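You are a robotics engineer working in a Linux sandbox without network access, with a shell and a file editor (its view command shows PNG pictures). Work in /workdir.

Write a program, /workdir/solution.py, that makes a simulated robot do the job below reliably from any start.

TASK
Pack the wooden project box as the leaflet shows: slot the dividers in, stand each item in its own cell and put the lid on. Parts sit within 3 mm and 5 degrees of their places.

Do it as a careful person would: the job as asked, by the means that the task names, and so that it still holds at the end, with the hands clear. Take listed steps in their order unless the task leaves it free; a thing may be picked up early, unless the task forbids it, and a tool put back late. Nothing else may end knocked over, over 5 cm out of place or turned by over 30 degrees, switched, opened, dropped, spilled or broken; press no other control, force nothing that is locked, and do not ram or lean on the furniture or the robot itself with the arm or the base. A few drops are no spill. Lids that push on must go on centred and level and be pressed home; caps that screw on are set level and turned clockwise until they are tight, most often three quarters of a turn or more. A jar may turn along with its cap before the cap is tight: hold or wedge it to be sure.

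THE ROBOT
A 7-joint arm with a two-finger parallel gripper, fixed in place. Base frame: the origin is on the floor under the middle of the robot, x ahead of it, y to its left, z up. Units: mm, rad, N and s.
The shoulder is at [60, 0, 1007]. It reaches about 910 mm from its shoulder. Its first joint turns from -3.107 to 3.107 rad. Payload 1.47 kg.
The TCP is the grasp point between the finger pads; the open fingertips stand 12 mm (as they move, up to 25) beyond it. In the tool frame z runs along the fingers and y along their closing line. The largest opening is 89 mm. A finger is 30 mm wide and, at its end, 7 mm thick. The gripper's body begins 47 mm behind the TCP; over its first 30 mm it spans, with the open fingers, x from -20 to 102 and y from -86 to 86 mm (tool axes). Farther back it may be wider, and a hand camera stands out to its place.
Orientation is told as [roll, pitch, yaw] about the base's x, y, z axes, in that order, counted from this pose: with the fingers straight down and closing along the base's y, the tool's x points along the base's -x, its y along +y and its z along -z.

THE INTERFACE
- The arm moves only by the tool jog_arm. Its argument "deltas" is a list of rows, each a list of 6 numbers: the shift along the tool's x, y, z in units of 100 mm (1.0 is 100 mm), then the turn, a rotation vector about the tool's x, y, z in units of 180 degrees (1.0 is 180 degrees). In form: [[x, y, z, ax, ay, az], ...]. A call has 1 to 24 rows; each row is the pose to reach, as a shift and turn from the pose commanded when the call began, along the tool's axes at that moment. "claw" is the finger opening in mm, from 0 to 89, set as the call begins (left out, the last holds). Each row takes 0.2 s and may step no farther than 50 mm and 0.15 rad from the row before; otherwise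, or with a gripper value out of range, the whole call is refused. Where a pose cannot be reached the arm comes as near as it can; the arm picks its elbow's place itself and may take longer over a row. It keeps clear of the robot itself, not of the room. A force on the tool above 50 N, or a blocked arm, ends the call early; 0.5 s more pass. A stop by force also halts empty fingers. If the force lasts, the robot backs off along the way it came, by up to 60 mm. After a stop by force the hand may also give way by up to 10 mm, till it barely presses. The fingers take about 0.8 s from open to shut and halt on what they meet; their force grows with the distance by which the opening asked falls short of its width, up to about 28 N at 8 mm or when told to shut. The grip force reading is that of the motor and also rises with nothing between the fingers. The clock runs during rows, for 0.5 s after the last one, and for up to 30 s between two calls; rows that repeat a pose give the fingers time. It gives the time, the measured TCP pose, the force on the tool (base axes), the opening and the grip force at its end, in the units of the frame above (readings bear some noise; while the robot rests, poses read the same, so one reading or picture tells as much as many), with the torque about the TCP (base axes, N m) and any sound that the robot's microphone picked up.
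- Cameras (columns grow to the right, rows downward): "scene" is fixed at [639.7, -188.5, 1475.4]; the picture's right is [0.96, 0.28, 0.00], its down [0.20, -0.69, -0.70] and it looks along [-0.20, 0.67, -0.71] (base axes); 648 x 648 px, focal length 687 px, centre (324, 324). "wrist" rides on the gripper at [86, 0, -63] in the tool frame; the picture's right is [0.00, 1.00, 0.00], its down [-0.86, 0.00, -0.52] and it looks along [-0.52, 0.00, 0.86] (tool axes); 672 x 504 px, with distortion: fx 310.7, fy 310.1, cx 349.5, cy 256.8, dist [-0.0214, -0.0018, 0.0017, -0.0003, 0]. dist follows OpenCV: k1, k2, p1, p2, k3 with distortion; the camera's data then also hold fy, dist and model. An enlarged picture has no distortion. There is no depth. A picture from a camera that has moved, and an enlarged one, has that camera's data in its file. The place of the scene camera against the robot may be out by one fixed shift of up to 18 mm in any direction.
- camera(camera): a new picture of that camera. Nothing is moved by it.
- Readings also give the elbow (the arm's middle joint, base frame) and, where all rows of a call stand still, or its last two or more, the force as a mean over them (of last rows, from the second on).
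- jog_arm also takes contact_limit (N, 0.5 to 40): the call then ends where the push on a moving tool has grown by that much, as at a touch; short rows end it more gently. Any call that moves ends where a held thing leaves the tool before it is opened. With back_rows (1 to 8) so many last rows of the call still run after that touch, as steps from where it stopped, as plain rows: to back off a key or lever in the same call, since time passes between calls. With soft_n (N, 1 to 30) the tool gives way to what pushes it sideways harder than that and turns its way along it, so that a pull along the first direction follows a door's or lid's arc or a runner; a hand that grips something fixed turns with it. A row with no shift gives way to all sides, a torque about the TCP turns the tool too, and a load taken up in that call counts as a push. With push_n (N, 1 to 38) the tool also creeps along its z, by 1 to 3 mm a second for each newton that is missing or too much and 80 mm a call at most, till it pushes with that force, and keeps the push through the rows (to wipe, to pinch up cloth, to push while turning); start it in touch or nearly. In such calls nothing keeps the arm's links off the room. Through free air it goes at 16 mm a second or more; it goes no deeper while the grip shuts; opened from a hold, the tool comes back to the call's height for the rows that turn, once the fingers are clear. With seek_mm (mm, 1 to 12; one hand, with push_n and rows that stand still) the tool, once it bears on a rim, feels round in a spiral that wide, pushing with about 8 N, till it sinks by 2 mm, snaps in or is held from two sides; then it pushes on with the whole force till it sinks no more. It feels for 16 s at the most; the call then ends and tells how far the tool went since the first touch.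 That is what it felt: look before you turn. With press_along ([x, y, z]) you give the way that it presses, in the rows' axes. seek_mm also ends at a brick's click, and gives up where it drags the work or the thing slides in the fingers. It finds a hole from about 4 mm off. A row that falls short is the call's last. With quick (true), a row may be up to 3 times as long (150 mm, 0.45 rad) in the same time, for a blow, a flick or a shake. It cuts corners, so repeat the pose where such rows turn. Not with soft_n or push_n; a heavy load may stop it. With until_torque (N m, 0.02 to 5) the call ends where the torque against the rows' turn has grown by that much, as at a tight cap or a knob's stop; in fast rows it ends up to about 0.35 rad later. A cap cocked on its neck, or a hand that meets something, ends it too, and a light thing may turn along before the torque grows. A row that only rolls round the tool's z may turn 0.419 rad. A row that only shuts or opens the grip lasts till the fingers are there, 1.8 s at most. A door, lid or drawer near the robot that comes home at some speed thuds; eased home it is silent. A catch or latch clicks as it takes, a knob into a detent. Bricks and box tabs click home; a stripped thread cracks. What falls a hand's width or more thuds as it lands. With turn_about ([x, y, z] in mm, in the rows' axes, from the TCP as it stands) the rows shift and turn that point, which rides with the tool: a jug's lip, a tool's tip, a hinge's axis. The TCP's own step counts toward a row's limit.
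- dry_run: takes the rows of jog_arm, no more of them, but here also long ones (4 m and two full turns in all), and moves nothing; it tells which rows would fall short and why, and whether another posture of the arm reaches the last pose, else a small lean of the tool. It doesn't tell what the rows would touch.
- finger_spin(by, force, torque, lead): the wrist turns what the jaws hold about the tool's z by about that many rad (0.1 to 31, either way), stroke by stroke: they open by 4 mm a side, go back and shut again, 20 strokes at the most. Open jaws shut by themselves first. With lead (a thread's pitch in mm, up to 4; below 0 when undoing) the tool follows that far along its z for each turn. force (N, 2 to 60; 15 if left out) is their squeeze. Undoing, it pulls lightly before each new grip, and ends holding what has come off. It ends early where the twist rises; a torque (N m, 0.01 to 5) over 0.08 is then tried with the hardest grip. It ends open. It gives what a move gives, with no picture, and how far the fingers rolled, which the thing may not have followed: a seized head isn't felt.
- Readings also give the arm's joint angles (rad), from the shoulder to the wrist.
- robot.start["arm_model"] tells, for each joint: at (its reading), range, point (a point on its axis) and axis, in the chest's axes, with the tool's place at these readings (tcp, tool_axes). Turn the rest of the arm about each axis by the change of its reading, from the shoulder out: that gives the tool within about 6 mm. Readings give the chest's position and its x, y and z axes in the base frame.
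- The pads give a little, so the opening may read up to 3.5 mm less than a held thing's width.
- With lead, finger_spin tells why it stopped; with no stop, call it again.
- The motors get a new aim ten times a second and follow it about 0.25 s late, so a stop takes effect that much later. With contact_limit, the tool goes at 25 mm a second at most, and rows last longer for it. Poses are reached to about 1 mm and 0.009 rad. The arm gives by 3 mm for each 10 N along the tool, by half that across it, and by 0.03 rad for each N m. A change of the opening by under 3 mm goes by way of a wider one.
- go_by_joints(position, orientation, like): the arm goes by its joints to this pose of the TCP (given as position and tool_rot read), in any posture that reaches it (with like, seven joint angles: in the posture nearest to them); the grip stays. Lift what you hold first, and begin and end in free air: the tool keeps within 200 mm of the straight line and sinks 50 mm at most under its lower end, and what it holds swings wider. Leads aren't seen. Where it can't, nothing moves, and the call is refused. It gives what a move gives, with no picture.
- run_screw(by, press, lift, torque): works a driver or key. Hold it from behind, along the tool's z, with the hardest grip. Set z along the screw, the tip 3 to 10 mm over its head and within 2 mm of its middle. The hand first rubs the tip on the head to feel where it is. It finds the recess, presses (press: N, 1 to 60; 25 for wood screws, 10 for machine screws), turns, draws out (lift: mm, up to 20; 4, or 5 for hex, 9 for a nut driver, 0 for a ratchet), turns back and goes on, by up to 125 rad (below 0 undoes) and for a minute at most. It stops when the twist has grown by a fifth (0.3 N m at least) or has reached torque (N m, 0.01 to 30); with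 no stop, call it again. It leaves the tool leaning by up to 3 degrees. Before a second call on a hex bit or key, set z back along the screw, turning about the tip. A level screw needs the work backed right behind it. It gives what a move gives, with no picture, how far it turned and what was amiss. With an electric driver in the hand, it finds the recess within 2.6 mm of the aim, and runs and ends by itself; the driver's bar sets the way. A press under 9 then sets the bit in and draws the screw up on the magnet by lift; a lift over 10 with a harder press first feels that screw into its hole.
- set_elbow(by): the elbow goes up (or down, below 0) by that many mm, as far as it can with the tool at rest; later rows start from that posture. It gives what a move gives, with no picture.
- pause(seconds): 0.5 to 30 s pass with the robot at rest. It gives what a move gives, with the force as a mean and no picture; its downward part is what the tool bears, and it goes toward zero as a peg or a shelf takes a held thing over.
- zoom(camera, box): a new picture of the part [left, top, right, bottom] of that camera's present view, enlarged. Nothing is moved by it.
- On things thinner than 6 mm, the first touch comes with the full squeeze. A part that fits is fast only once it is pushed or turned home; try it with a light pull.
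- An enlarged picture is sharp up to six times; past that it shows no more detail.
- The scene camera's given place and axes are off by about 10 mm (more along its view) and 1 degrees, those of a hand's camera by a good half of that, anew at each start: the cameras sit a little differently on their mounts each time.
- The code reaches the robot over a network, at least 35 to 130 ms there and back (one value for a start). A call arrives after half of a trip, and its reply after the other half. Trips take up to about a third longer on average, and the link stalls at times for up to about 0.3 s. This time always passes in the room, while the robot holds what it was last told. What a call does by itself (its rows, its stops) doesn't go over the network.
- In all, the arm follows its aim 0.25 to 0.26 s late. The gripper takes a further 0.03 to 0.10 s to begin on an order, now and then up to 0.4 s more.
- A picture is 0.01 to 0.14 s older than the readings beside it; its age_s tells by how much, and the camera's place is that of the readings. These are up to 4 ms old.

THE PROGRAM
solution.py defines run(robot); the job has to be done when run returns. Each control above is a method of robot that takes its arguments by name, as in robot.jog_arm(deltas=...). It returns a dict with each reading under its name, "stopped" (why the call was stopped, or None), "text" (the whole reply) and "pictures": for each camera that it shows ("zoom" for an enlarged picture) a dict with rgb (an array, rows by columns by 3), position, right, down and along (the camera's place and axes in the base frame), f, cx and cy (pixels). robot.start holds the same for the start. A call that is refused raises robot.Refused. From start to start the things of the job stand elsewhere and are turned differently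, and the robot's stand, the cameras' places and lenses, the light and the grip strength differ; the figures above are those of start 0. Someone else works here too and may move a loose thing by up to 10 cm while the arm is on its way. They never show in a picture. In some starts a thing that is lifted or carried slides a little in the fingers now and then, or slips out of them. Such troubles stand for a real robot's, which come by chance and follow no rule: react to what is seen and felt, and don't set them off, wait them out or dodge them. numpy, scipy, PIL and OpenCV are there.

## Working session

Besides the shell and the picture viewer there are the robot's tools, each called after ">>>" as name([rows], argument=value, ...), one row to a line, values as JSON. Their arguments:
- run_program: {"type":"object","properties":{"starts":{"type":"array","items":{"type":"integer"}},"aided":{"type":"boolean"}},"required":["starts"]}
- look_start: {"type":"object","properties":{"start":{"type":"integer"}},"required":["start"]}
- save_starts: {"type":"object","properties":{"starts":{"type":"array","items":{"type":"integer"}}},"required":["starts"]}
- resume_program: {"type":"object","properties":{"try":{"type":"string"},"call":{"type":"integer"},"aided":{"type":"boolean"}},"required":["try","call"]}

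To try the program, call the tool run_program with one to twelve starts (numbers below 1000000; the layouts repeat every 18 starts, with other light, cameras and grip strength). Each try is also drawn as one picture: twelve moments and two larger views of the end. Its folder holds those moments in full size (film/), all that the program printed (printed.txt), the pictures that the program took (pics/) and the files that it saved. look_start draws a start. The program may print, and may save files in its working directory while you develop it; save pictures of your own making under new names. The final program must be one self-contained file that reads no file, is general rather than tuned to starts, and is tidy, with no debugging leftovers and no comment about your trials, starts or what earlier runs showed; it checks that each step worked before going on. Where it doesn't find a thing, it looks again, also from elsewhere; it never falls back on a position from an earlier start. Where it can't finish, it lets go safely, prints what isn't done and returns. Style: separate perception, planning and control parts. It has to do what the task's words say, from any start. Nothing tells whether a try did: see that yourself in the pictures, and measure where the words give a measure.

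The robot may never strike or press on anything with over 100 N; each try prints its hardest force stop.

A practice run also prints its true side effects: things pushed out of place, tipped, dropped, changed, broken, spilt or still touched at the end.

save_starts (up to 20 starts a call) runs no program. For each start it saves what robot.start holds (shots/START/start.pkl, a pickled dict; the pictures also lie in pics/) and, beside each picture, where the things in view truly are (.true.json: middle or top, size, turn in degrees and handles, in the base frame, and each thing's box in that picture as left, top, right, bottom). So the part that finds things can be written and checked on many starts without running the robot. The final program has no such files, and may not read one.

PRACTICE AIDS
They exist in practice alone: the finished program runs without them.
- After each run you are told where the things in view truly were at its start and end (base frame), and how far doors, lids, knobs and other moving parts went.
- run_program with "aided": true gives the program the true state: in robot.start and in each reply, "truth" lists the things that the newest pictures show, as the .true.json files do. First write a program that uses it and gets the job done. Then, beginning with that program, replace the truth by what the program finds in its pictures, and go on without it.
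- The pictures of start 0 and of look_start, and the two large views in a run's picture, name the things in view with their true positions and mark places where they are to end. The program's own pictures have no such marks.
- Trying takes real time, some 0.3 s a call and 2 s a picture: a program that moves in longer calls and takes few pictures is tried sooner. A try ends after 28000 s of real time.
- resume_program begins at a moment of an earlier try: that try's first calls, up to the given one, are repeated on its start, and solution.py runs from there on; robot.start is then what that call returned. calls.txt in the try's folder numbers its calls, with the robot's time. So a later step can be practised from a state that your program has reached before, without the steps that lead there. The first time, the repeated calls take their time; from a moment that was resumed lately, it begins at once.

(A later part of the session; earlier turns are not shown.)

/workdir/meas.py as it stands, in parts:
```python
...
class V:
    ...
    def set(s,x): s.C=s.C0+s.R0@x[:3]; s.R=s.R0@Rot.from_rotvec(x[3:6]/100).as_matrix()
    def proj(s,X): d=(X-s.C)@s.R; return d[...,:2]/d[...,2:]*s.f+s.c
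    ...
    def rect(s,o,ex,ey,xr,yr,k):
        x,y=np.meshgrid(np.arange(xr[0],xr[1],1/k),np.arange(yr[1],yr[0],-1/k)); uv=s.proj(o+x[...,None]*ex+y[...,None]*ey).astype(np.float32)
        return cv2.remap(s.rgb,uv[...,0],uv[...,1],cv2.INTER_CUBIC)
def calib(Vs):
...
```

```bash
cd /workdir; ls runs; grep -h -e elbow -e 'out of' -e stopped runs/00[6-9]*/log.txt runs/01*/log.txt | cut -c1-130| head; df -h . | tail -1
```

```text
002_start0
003_start0
004_start0
005_start0
006_start10
006_start13
006_start17
006_start3
006_start6
006_start8
elbow 42.8 [ 0.1 -0.5  0.1] [-2. -1. -1.] [0.044, 0.759, -0.278, 0.962, -0.117, 1.299, 1.464] fk [ 0.1 -0.5 -0.6] [-0.5, 0.0, 0.1]
elbow 44.5 [ 0.2 -0.2  0.6] [-3. -3.  3.] [0.864, 0.667, -0.407, 1.189, -0.065, 1.061, 1.405] fk [0.2 0.7 0.1] [-0.3, 0.2, -0.7] 8
elbow 43.0 [-0.1  0.3  0.2] [-1. -1.  2.] [0.869, 0.668, -0.415, 1.189, -0.054, 1.063, 1.401] fk [-0.6  0.6  0.3] [-0.4, -0.1, 0.6
elbow 92.1 [1.  0.9 0.9] [ 0. -0.  0.] [0.874, 0.206, -0.675, 2.089, 0.164, 0.897, 0.461] fk [ 0.1 -0.1 -0.2] [-0.2, -0.4, -0.5] 8
elbow 44.3 [ 0.1  0.5 -0.1] [ 0. -3. -3.] [0.843, 0.77, -0.496, 1.11, 0.038, 0.946, 1.354] fk [ 0.2 -0.4  0.4] [-0.9, 0.0, -0.7] 8
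elbow 93.0 [0.1 0.3 0.5] [ 2.  5. -3.] [0.824, 0.291, -0.606, 1.972, 0.208, 0.942, 0.436] fk [ 0.3 -0.1  0.1] [1.0, -0.2, 0.3] 88.
/dev/vda        252G  1.9G   80G   3% /grep: runs/01*/log.txt: No such file or directory
```

```bash
cd /workdir; cat > k.py <<'E'
import pickle,cv2,numpy as np
rows=[]
for s in (3,8,13,17):
    L=pickle.load(open(f'runs/006_start{s}/probe.pkl','rb')); D={l['tag']:l['pic']['rgb'] for l in L}
    rows.append(np.hstack([cv2.resize(D[k][:,83:589] if k!='items' else D[k],None,fx=.5,fy=.5,interpolation=cv2.INTER_AREA) for k in ('items','close1','close4','close5','close8','close9','close10')]))
cv2.imwrite('v/a.png',np.vstack(rows)[...,::-1])
E
python3 k.py
```

```text
(no output)
```

View /workdir/v/a.png

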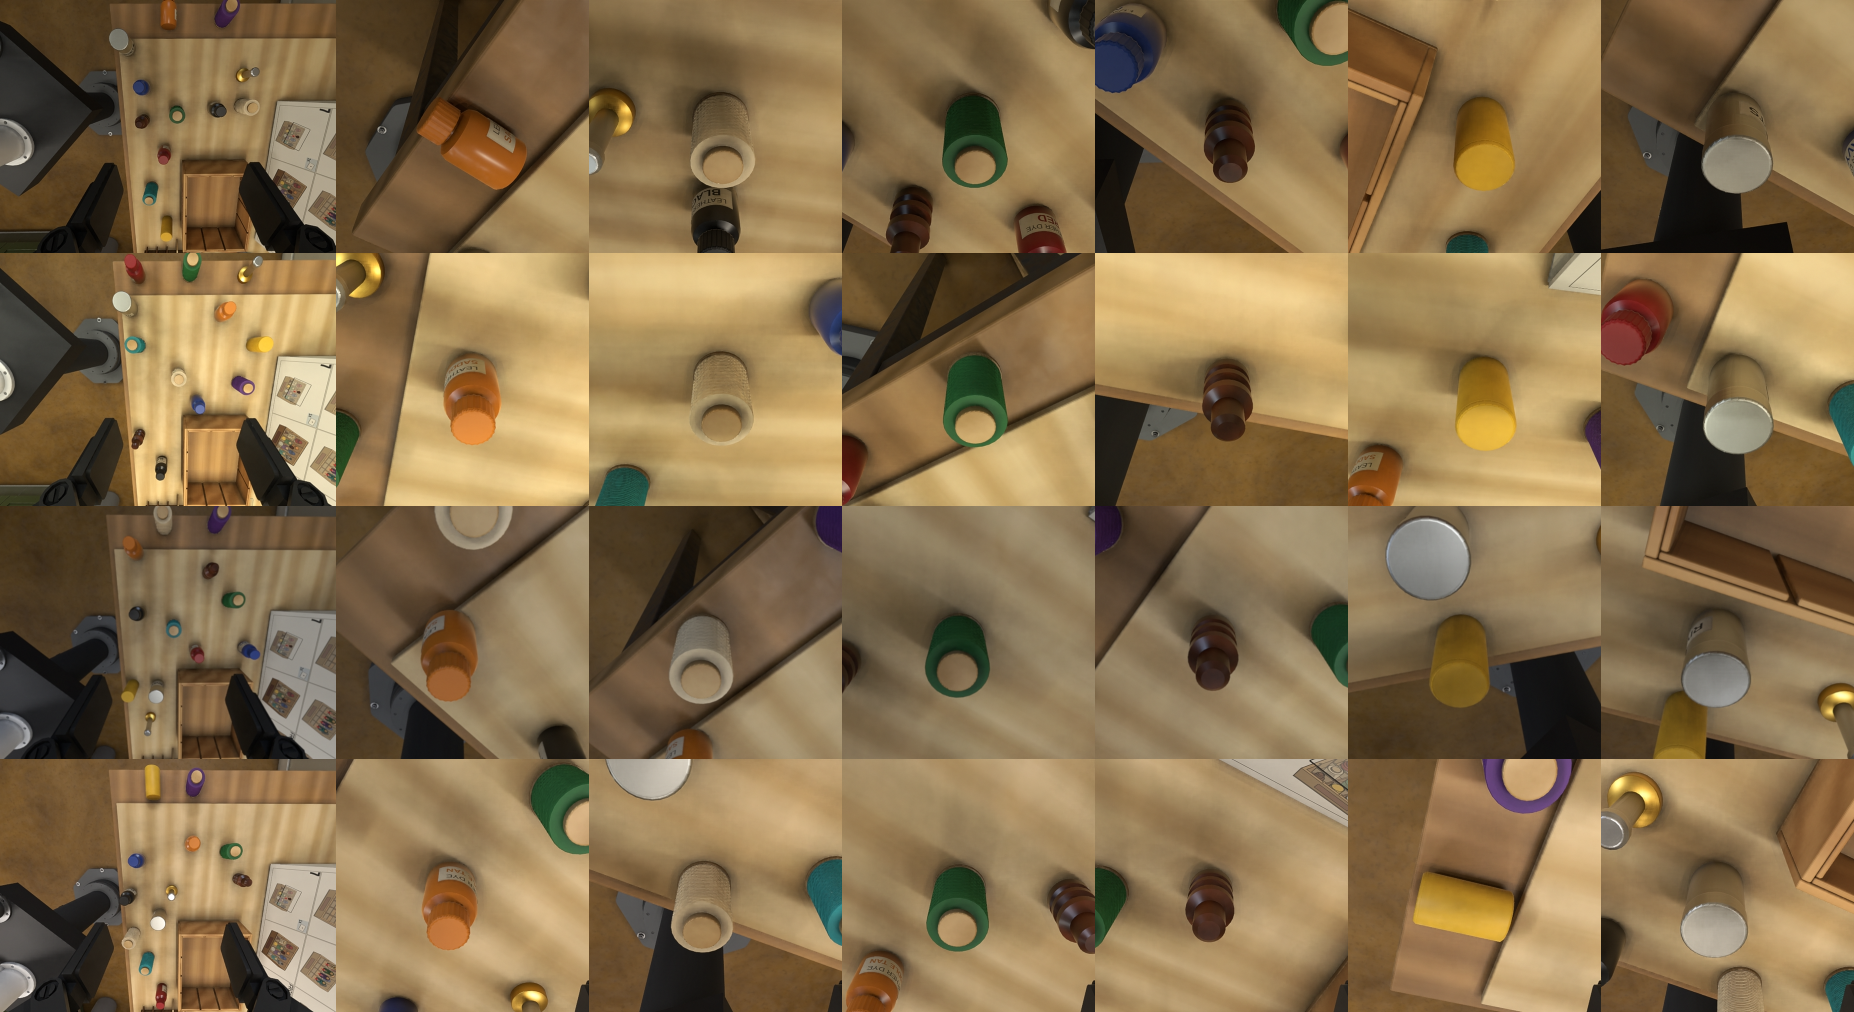

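```bash
cd /workdir; mkdir -p src; cat > src/00_head.py <<'E'
"""Packs the wooden project box: dividers, twelve items in their cells, lid.

The file has four parts: the shapes of the things, perception (fitting those shapes to
pictures), planning (reach, clearance, grasps) and control (the arm and the job's steps).
Units are mm, rad, N and s; poses are 4 x 4 matrices in the base frame.
"""
import itertools

import cv2
import numpy as np
from scipy.spatial.transform import Rotation

EX, EY, EZ = np.eye(3)
QUARTER = np.pi / 2


class Trouble(Exception):
    """A step did not work as planned."""


# ----------------------------------------------------------------------------------------
# Geometry
# ----------------------------------------------------------------------------------------

def unit(v):
    return v / (np.linalg.norm(v, axis=-1, keepdims=True) + 1e-12)


def wrap(angle, period=2 * np.pi):
    return (angle + period / 2) % period - period / 2


def bearing(v):
    return np.arctan2(v[1], v[0])


def level(angle):
    """The horizontal unit vector with this bearing."""
    return np.array([np.cos(angle), np.sin(angle), 0.0])


def turn(rotvec):
    return cv2.Rodrigues(np.asarray(rotvec, float))[0]


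def turn_vector(matrix):
    return Rotation.from_matrix(matrix).as_rotvec()


def turn_between(a, b):
    """The least rotation that takes direction a to direction b."""
    axis = np.cross(a, b)
    return turn(unit(axis) * np.arctan2(np.linalg.norm(axis), a @ b))


def frame(position=(0, 0, 0), rotation=None):
    pose = np.eye(4)
    pose[:3, 3] = position
    if rotation is not None:
        pose[:3, :3] = rotation
    return pose


def inverse(pose):
    return frame(-pose[:3, 3] @ pose[:3, :3], pose[:3, :3].T)


def shifted(pose, shift):
    return frame(pose[:3, 3] + shift, pose[:3, :3])


def to_world(pose, points):
    return np.asarray(points, float) @ pose[:3, :3].T + pose[:3, 3]


def to_local(pose, points):
    return (np.asarray(points, float) - pose[:3, 3]) @ pose[:3, :3]


def lean(pose):
    """The angle between a thing's own up and the vertical."""
    return np.arccos(np.clip(pose[2, 2], -1, 1))


def gap(a, b):
    """The distance and the angle between two poses."""
    return (np.linalg.norm(a[:3, 3] - b[:3, 3]),
            np.linalg.norm(turn_vector(a[:3, :3] @ b[:3, :3].T)))


def lattice(*axes):
    return np.stack(np.meshgrid(*axes, indexing="ij"), -1).reshape(-1, len(axes)).astype(float)


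def block_distance(points, low, high):
    """Signed distance of points from an axis-parallel block."""
    d = np.maximum(np.asarray(low) - points, points - np.asarray(high))
    return np.linalg.norm(np.maximum(d, 0), axis=-1) + np.minimum(d.max(-1), 0)


def block_hides(eye, points, low, high):
    """Which points an axis-parallel block hides from the eye."""
    ray = points - eye + 1e-9
    a, b = (np.asarray(low) - eye) / ray, (np.asarray(high) - eye) / ray
    enter, leave = np.minimum(a, b).max(-1), np.maximum(a, b).min(-1)
    return (enter < leave) & (enter < 1) & (leave > 0)


E
cat > boxdim.py <<'E'
exec(open('src/00_head.py').read())
import pickle,sys
np.set_printoptions(suppress=True,linewidth=200,precision=2)
from meas import V
OPP=np.array([[.33,.34,.33],[1,-1,0],[.35,.35,-.7]],np.float32)
def seg(a,b,step=4):
    a=np.array(a,float);b=np.array(b,float);n=max(1,int(round(np.linalg.norm(b-a)/step))); return a+(b-a)*((np.arange(n)+.5)/n)[:,None],np.tile(unit(b-a),(n,1))
names='ox oy ix iy px py gw depth sx sy'.split(); D0=np.array([112.5,83.5,104.5,75.5,53,25.7,2.35,66,107.5,78.5])
def model(D):
    ox,oy,ix,iy,px,py,gw,dp,sx,sy=D; out=[]
    def add(a,b,n,bright,kind,face):
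        t=((np.arange(n)+.5)/n)[:,None]; a=np.array(a,float); b=np.array(b,float)
        out.append(np.c_[a+(b-a)*t,np.tile(unit(b-a),(n,1)),np.tile(bright,(n,1)),np.full(n,kind),np.tile(face,(n,1))])
    for n,o,i,s,w,G in ((EX,ox,ix,sx,iy,(-py,py)),(-EX,ox,ix,sx,iy,(-py,py)),(EY,oy,iy,sy,ix,(-px,0,px)),(-EY,oy,iy,sy,ix,(-px,0,px))):
        t=np.cross(EZ,n)
        add(n*o-t*w,n*o+t*w,30,0*n,0,n); add(n*i-t*w,n*i+t*w,30,n+EZ*0,1,n); add(n*i-t*w-dp*EZ,n*i+t*w-dp*EZ,30,-n,2,n); add(n*s-t*w,n*s+t*w,30,0*n,4,n)
        for g in G:
            for k in (-1,1): add(n*i+t*(g+k*gw)-2*EZ,n*i+t*(g+k*gw)-60*EZ,12,k*t,3,n)
    return np.vstack(out)
def load(s):
    L=pickle.load(open(f'runs/006_start{s}/probe.pkl','rb')); import json
    t=[t for t in json.load(open(f'shots/{s}/pics/000_scene.true.json'))['things'] if t['name']=='long divider'][1]; y=np.radians(t['yaw'])
    T=frame(np.array(t['centre'])+turn(EZ*y)@[-258.8,66.7,53],turn(EZ*y))
    return [V(l['pic']) for l in L if l['tag']=='box'],T
def fit(Vs,T,D,freeD,kinds):
    x=np.zeros(6); J=np.zeros((len(Vs),6))
    for v in Vs: v.F=cv2.GaussianBlur(np.log(v.rgb.astype(np.float32)+60)@OPP.T,(0,0),.7)
    for reach in (6,4,2,1.2,.8,.8,.8):
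        M=model(D); dM=np.stack([(model(D+e*.01)-M)[:,:3]/.01 for e in np.eye(len(D))],-1); A=[];b=[];K=[]
        for iv,v in enumerate(Vs):
            v.set(x+J[iv]); eye=to_local(T,v.C); P=M[:,:3]; top=P+(eye-P)*(P[:,2]/(P[:,2]-eye[2]))[:,None]
            ok=(M[:,9]==0)|(M[:,9]==4)|((abs(top[:,0])<D[2]+.01)&(abs(top[:,1])<D[3]+.01)&(((P-eye)*M[:,10:]).sum(1)>25))
            X=to_world(T,P); uv=v.proj(X); ok&=(uv>8).all(1)&(uv<[664,498]).all(1)&np.isin(M[:,9],kinds if reach<2 else (1,2,3))
            if ok.sum()<5: continue
            X=X[ok]; t=M[ok,3:6]@T[:3,:3].T; m=unit(np.cross(X-v.C,t)); pol=np.sign((m*(M[ok,6:9]@T[:3,:3].T)).sum(1))
            s=np.linspace(-reach,reach,41); px=np.linalg.norm(X-v.C,axis=1)[:,None,None]/v.f
            def samp(o):
                u=v.proj(X[:,None]+m[:,None]*(s[None,:,None]+o*px)).astype(np.float32); return cv2.remap(v.F,u[...,0],u[...,1],cv2.INTER_CUBIC)
            g=samp(1)-samp(-1); S=np.where(pol[:,None]!=0,g[...,0]*pol[:,None],np.linalg.norm(g,axis=-1)); S=np.where(M[ok,9:10]==4,(np.minimum(samp(2),samp(-2))-samp(0))[...,0],S)
            k=(S*np.exp(-.5*(s/reach)**2*(reach>1))).argmax(1); good=(k>0)&(k<40)&(S.max(1)>.03)
            B=np.zeros((len(X),10+len(D)+6*len(Vs))); B[:,:3]=m; B[:,3]=np.cross(X-T[:3,3],m)[:,2]/100; B[:,4:7]=-m@v.R; B[:,7:10]=-np.cross(X-v.C,m)@v.R/100
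            B[:,10:10+len(D)]=np.einsum('ni,nij->nj',m@T[:3,:3],dM[ok]); B[:,10+len(D)+6*iv:][:,:6]=B[:,4:10]
            A.append(B[good]); b.append(s[k][good]); K.append(M[ok,9][good])
        A=np.vstack(A); b=np.concatenate(b); K=np.concatenate(K)
        sig=np.r_[[50]*4,[5]*3,[1]*3,[3 if freeD and reach<3 else 1e-3]*len(D),np.tile([.02]*3+[.003]*3,len(Vs))]; cur=np.r_[np.zeros(4),x,np.zeros(len(D)),J.ravel()]
        d=np.zeros(A.shape[1])
        for it in range(8):
            w=1/(1+((A@d-b)/(reach/5))**2)/.15**2; d=np.linalg.solve(A.T@(A*w[:,None])+np.diag(1/sig**2),A.T@(w*b)-cur/sig**2)
        T=frame(T[:3,3]+d[:3],turn(EZ*d[3]/100)@T[:3,:3]); x=x+d[4:10]; D=D+d[10:10+len(D)]; J+=d[10+len(D):].reshape(-1,6)
    r=A@d-b
    print(T[:3,3],round(np.degrees(bearing(T[:,0])),3),x,D if freeD else '',[round(float(np.median(abs(r[K==k]))),2) for k in kinds],J[:,:3].std().round(2))
    return T,x
if __name__=='__main__':
    L=pickle.load(open('runs/005_start0/probe.pkl','rb'))[1:23]
    print(names)
    fit([V(l['pic']) for l in L],frame([482.2,473.2,820],turn(-EZ*np.pi/4)),D0,1,(0,1,2,3,4))
    for s in (3,6,8,10,13,17): fit(*load(s),D0,1,(0,1,2,3,4))
E
python3 boxdim.py
```

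```text
['ox', 'oy', 'ix', 'iy', 'px', 'py', 'gw', 'depth', 'sx', 'sy']
[481.31 473.96 819.69] -45.161 [-2.17 -4.46 -2.01 -0.02  1.01 -0.09] [112.63  83.61 104.41  75.4   52.12  25.     2.4   65.53 107.69  78.62] [0.16, 0.08, 0.12, 0.16, 0.08] 0.03
[552.11 261.54 819.27] -45.222 [-4.86  0.11  6.22 -0.77  0.51  0.64] [110.43  81.91 102.25  73.83  51.04  24.5    2.36  63.88 105.47  76.97] [0.14, 0.09, 0.12, 0.13, 0.08] 0.04
[480.47 473.83 820.66] -45.143 [ -3.27  -4.62 -14.26  -0.06  -0.08   0.74] [114.48  83.76 110.34  79.66  55.07  26.44   2.57  69.06 109.47  78.44] [0.11, 0.08, 0.12, 0.14, 0.2] 0.03
[622.02 261.22 818.86] -45.208 [-2.46 -0.7   5.04  0.52 -0.79  0.3 ] [112.45  81.51 101.72  73.42  50.75  24.37   2.34  63.45 104.9   76.55] [0.12, 0.11, 0.13, 0.13, 0.12] 0.04
[624.56 144.98 819.18] -89.813 [-3.5  -3.1  -2.11  0.24  0.02 -0.66] [111.1   82.44 102.93  74.27  51.32  24.68   2.38  64.3  106.1   77.43] [0.15, 0.09, 0.12, 0.15, 0.11] 0.03
[410.46 473.43 819.56] -45.3 [ 3.99 -3.65 -6.53  0.32  1.11  0.59] [114.54  84.99 106.06  76.56  52.95  25.45   2.37  65.75 109.43  79.86] [0.13, 0.11, 0.11, 0.16, 0.15] 0.04
[410.38 473.55 819.21] -45.247 [ 6.17 -1.35 -3.09  0.61  0.22 -0.02] [110.26  81.8  102.11  73.75  50.97  24.48   2.38  64.03 105.35  76.85] [0.15, 0.08, 0.12, 0.13, 0.09] 0.04
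```

```bash
cd /workdir; sed -i "s/if l\['tag'\]=='box'\],T/if l['tag'] in TAGS],T/; s/np.tile(\[.02\]\*3+\[.003\]\*3,len(Vs))/np.tile([JP]*3+[JR]*3,len(Vs))/; s/,J\[:,:3\].std().round(2))/,J[:,:3].std().round(2),J[:,3:].std().round(3))/" boxdim.py; cat > k.py <<'E'
import boxdim as b
from boxdim import *
D=np.array([112.4,83.4,104.2,75.2,52,25,2.38,65.4,107.45,78.45])
b.JP=.15;b.JR=.03
for tags,fr in ((('box',),0),(('box','over','items','rack','lid'),1)):
  b.TAGS=tags
  for s in (3,6,8,10,13,17): fit(*load(s),D,fr,(0,1,2,3,4))
from meas import calib
for s in (3,10,17): calib(load(s)[0])
E
python3 k.py
```

```text
[552.09 261.47 819.58] -45.064 [-5.08  0.16  1.56 -0.75  0.56  0.37]  [0.15, 0.08, 0.11, 0.15, 0.08] 0.1 0.021
[480.61 473.72 819.49] -45.087 [-3.06 -4.36  1.1  -0.06 -0.07  0.64]  [0.12, 0.08, 0.11, 0.15, 0.08] 0.07 0.021
[622.19 261.24 819.25] -45.019 [-2.62 -0.82 -1.04  0.52 -0.74 -0.02]  [0.15, 0.12, 0.12, 0.12, 0.11] 0.09 0.039
[624.64 144.86 819.41] -89.931 [-3.39 -3.18 -5.35  0.24 -0.02 -0.45]  [0.16, 0.08, 0.11, 0.15, 0.09] 0.07 0.036
[410.53 473.39 819.23] -45.103 [ 3.57 -3.56 -1.64  0.34  1.24  0.27]  [0.13, 0.13, 0.16, 0.16, 0.15] 0.08 0.02
[410.28 473.62 819.27] -45.12 [ 6.17 -1.44 -8.07  0.62  0.25 -0.25]  [0.12, 0.09, 0.09, 0.16, 0.08] 0.13 0.026
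[552.08 261.42 819.44] -44.991 [-5.29 -0.07  1.97 -0.82  0.64  0.26] [112.25  83.29 103.96  75.07  51.89  24.91   2.39  65.   107.28  78.3 ] [0.16, 0.11, 0.12, 0.16, 0.08] 0.16 0.024
[480.57 473.68 819.24] -44.985 [-3.31 -4.47  1.61 -0.09  0.02  0.47] [112.21  83.34 103.97  75.08  51.88  24.94   2.42  65.16 107.26  78.3 ] [0.13, 0.08, 0.12, 0.16, 0.09] 0.14 0.024
[622.09 261.21 819.06] -45.001 [-2.65 -0.98 -0.78  0.51 -0.73 -0.04] [112.26  83.39 103.99  75.1   51.91  24.9    2.37  64.88 107.33  78.35] [0.12, 0.11, 0.12, 0.16, 0.12] 0.18 0.031
[624.61 144.78 819.27] -90.081 [-3.26 -3.26 -4.75  0.16  0.   -0.2 ] [112.12  83.24 103.85  74.98  51.81  24.9    2.37  64.87 107.18  78.21] [0.15, 0.08, 0.12, 0.17, 0.11] 0.25 0.051
[410.68 473.17 818.98] -45.176 [ 3.63 -3.81 -1.3   0.32  1.11  0.39] [112.27  83.39 103.97  75.1   51.93  24.95   2.31  64.49 107.37  78.37] [0.14, 0.11, 0.12, 0.18, 0.15] 0.29 0.048
[410.18 473.73 818.52] -45.459 [ 6.3  -1.83 -4.45  0.61 -0.02  0.32] [111.23  82.57 103.01  74.38  51.42  24.7    2.38  64.37 106.31  77.57] [0.13, 0.1, 0.12, 0.16, 0.08] 0.4 0.058
2181 [-5.02  0.35  0.58 -0.74  0.53  0.55] 5.003822888830237
2446 [-3.42 -3.14 -5.11  0.21 -0.01 -0.38] 0.6548511129524381
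2789 [ 6.48 -1.54 -8.68  0.58  0.17 -0.43] 1.2278336447103722
```

```bash
cd /workdir; cat > k.py <<'E'
from boxdim import *
import json
X={3:[-5.29,-0.07,1.97,-0.82,0.64,0.26],6:[-3.31,-4.47,1.61,-0.09,0.02,0.47],8:[-2.65,-0.98,-0.78,0.51,-0.73,-0.04],10:[-3.39,-3.18,-5.35,0.24,-0.02,-0.4],17:[6.17,-1.44,-8.07,0.62,0.25,-0.35]}
def get(s,tag,n=0):
    L=pickle.load(open(f'runs/006_start{s}/probe.pkl','rb')); v=V([l for l in L if l['tag']==tag][n]['pic']); v.set(np.array(X[s])); return v
def side(v,base,ax):
    ex=unit(np.cross(ax,v.C-base)); im=v.rect(np.array(base,float),ex,ax,(-25,25),(-10,70),7).copy()
    for t in range(0,560,35): im[t:t+1,::7]=255; im[::7,t:t+1]=255
    return im
ims=[]
for s,i in ((3,1),(6,6),(17,9)):
    t=[t for t in json.load(open(f'shots/{s}/pics/000_scene.true.json'))['things'] if 'divider' not in t['name']][i]
    ax=level(np.radians(135+(t['yaw']%90-45))); ims.append(side(get(s,f'close{i}'),np.array(t['centre'])-ax*t['size'][2]/2,ax))
p=json.load(open('runs/002_start0/pics/015_zoom.json')); p['rgb']=cv2.imread('runs/002_start0/pics/015_zoom.png')[...,::-1].copy(); v=V(p)
def at(v,uv,P): return v.C+v.ray(uv)*np.linalg.norm(np.array(P)-v.C)
ims.append(side(v,at(v,(990-648,917-648),(352,640,808))-59*EZ,EZ)); ims.append(side(v,at(v,(796-648,969-648),(309,606,807))-58*EZ,EZ))
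ims.append(side(v,at(v,(909-648,800-648),(314,686,808))-59*EZ,EZ))
cv2.imwrite('v/a.png',np.hstack(ims)[...,::-1])
v=get(6,'lid'); ex=level(-np.pi/4); ey=level(np.pi/4)
a=get(6,'over').rect(np.array([480.6,473.7,749]),ex,ey,(-500,500),(-300,400),1).copy()
for t in range(0,1000,50): a[t:t+1,::5]=255; a[::5,t:t+1]=255
b=v.rect(np.array([480.6,473.7,755]),ex,ey,(150,450),(-25,255),2.5).copy()
for t in range(0,1000,25): b[t:t+1,::5]=255; b[::5,t:t+1]=255
cv2.imwrite('v/b.png',np.hstack([a,b])[...,::-1])
E
python3 k.py
```

```text
(no output)
```

View /workdir/v/a.png

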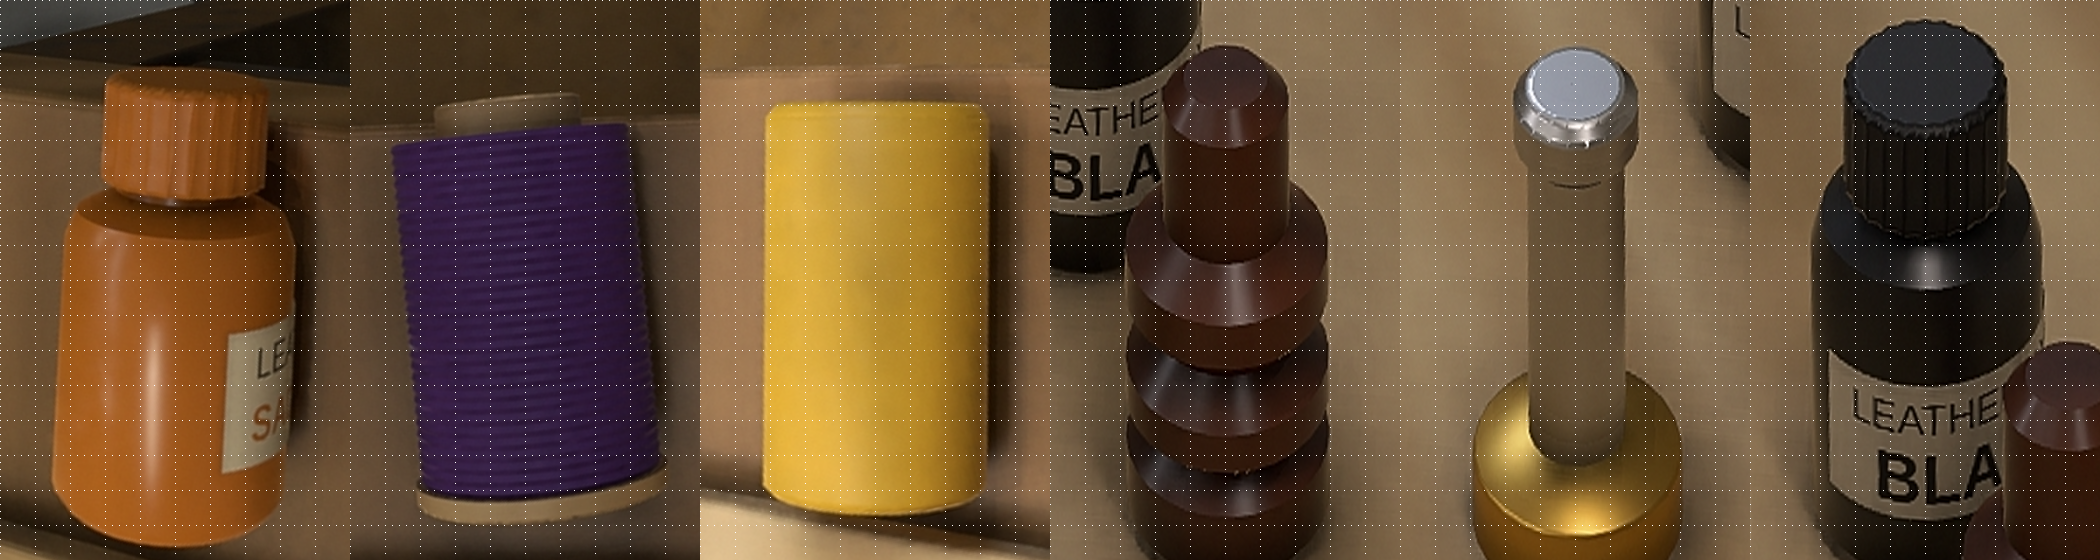

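View /workdir/v/b.png

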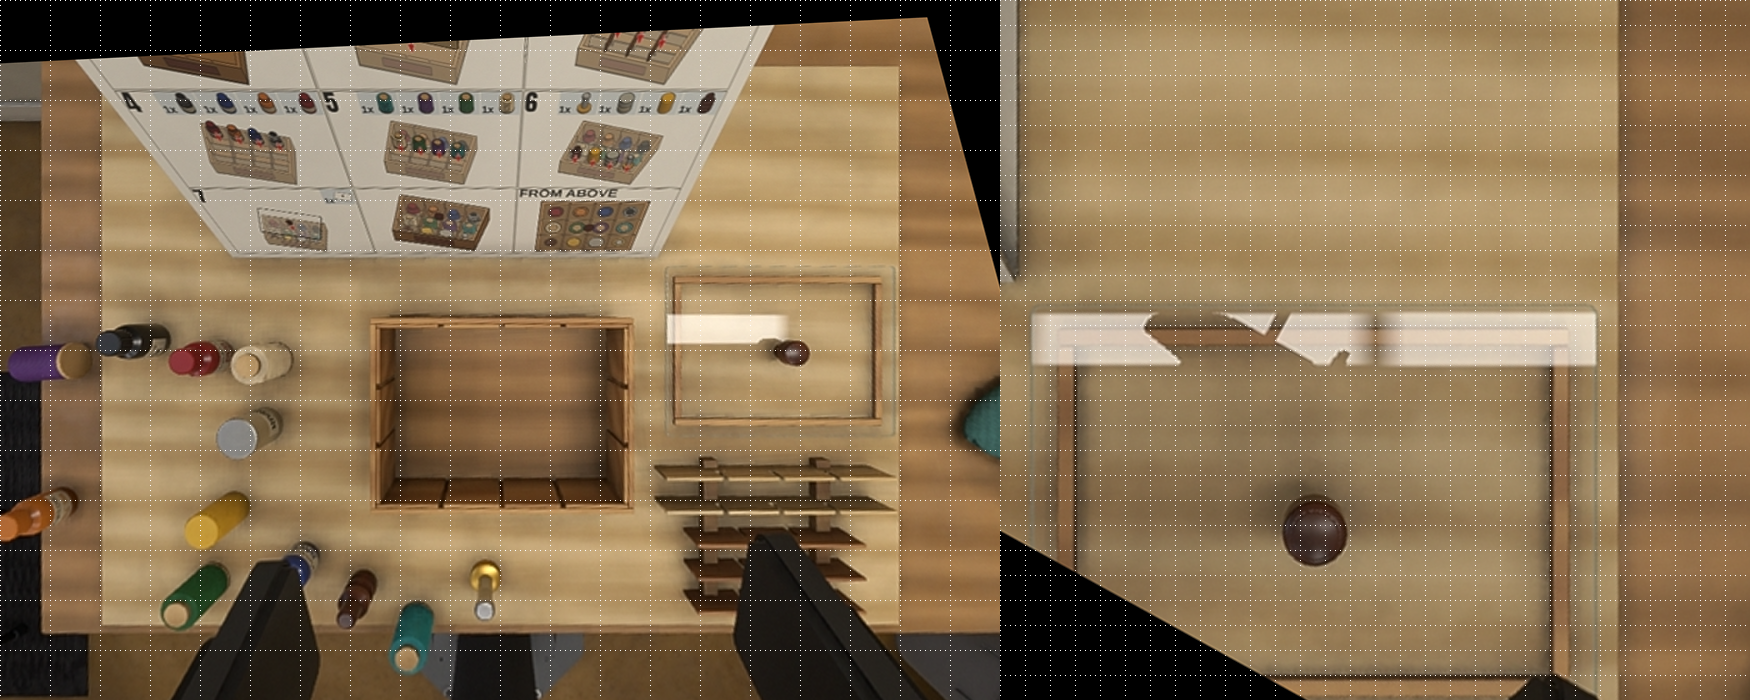

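```bash
cd /workdir && ls -la . src runs v | head -120 && cat src/00_head.py
```

```text
.:
total 72
drwxr-xr-x  8 agent agent 4096 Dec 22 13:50 .
drwxr-xr-x 22 root  root  4096 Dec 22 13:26 ..
-rw-r--r--  1 agent agent 2256 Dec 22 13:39 ba0.py
-rw-r--r--  1 agent agent 4345 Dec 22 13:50 boxdim.py
-rw-r--r--  1 agent agent 1725 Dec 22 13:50 k.py
-rw-r--r--  1 agent agent 2317 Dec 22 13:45 meas.py
drwxr-xr-x  2 agent agent 4096 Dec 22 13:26 pics
-rw-r--r--  1 agent agent 4888 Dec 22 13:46 probe_lib.py
drwxr-xr-x 12 agent agent 4096 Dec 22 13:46 runs
drwxr-xr-x 20 agent agent 4096 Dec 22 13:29 shots
-rw-r--r--  1 agent agent 5930 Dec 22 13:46 solution.py
drwxr-xr-x  2 agent agent 4096 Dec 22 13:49 src
drwxr-xr-x  3 agent agent 4096 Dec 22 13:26 start0
-rw-r--r--  1 agent agent  588 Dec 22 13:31 tile.py
drwxr-xr-x  2 agent agent 4096 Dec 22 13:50 v

runs:
total 48
drwxr-xr-x 12 agent agent 4096 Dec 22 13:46 .
drwxr-xr-x  8 agent agent 4096 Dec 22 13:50 ..
drwxr-xr-x  4 agent agent 4096 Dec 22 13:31 002_start0
drwxr-xr-x  4 agent agent 4096 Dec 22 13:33 003_start0
drwxr-xr-x  4 agent agent 4096 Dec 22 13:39 004_start0
drwxr-xr-x  4 agent agent 4096 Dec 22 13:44 005_start0
drwxr-xr-x  4 agent agent 4096 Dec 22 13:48 006_start10
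drwxr-xr-x  4 agent agent 4096 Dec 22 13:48 006_start13
drwxr-xr-x  4 agent agent 4096 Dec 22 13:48 006_start17
drwxr-xr-x  4 agent agent 4096 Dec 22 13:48 006_start3
drwxr-xr-x  4 agent agent 4096 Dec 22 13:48 006_start6
drwxr-xr-x  4 agent agent 4096 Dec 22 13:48 006_start8

src:
total 12
drwxr-xr-x 2 agent agent 4096 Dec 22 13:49 .
drwxr-xr-x 8 agent agent 4096 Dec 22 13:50 ..
-rw-r--r-- 1 agent agent 2999 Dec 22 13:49 00_head.py

v:
total 13724
drwxr-xr-x 2 agent agent    4096 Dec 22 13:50 .
drwxr-xr-x 8 agent agent    4096 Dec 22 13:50 ..
-rw-r--r-- 1 agent agent 1221905 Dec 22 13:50 a.png
-rw-r--r-- 1 agent agent 1344610 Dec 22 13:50 b.png
-rw-r--r-- 1 agent agent 3782371 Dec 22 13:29 sc0.png
-rw-r--r-- 1 agent agent 3879821 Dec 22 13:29 sc1.png
-rw-r--r-- 1 agent agent 3803710 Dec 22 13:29 sc2.png
"""Packs the wooden project box: dividers, twelve items in their cells, lid.

The file has four parts: the shapes of the things, perception (fitting those shapes to
pictures), planning (reach, clearance, grasps) and control (the arm and the job's steps).
Units are mm, rad, N and s; poses are 4 x 4 matrices in the base frame.
"""
import itertools

import cv2
import numpy as np
from scipy.spatial.transform import Rotation

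EX, EY, EZ = np.eye(3)
QUARTER = np.pi / 2


class Trouble(Exception):
    """A step did not work as planned."""


# ----------------------------------------------------------------------------------------
# Geometry
# ----------------------------------------------------------------------------------------

def unit(v):
    return v / (np.linalg.norm(v, axis=-1, keepdims=True) + 1e-12)


def wrap(angle, period=2 * np.pi):
    return (angle + period / 2) % period - period / 2


def bearing(v):
    return np.arctan2(v[1], v[0])


def level(angle):
    """The horizontal unit vector with this bearing."""
    return np.array([np.cos(angle), np.sin(angle), 0.0])


def turn(rotvec):
    return cv2.Rodrigues(np.asarray(rotvec, float))[0]


def turn_vector(matrix):
    return Rotation.from_matrix(matrix).as_rotvec()


def turn_between(a, b):
    """The least rotation that takes direction a to direction b."""
    axis = np.cross(a, b)
    return turn(unit(axis) * np.arctan2(np.linalg.norm(axis), a @ b))


def frame(position=(0, 0, 0), rotation=None):
    pose = np.eye(4)
    pose[:3, 3] = position
    if rotation is not None:
        pose[:3, :3] = rotation
    return pose


def inverse(pose):
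    return frame(-pose[:3, 3] @ pose[:3, :3], pose[:3, :3].T)


def shifted(pose, shift):
    return frame(pose[:3, 3] + shift, pose[:3, :3])


def to_world(pose, points):
    return np.asarray(points, float) @ pose[:3, :3].T + pose[:3, 3]


def to_local(pose, points):
    return (np.asarray(points, float) - pose[:3, 3]) @ pose[:3, :3]


def lean(pose):
    """The angle between a thing's own up and the vertical."""
    return np.arccos(np.clip(pose[2, 2], -1, 1))


def gap(a, b):
    """The distance and the angle between two poses."""
    return (np.linalg.norm(a[:3, 3] - b[:3, 3]),
            np.linalg.norm(turn_vector(a[:3, :3] @ b[:3, :3].T)))


def lattice(*axes):
    return np.stack(np.meshgrid(*axes, indexing="ij"), -1).reshape(-1, len(axes)).astype(float)


def block_distance(points, low, high):
    """Signed distance of points from an axis-parallel block."""
    d = np.maximum(np.asarray(low) - points, points - np.asarray(high))
    return np.linalg.norm(np.maximum(d, 0), axis=-1) + np.minimum(d.max(-1), 0)


def block_hides(eye, points, low, high):
    """Which points an axis-parallel block hides from the eye."""
    ray = points - eye + 1e-9
    a, b = (np.asarray(low) - eye) / ray, (np.asarray(high) - eye) / ray
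    enter, leave = np.minimum(a, b).max(-1), np.maximum(a, b).min(-1)
    return (enter < leave) & (enter < 1) & (leave > 0)
```

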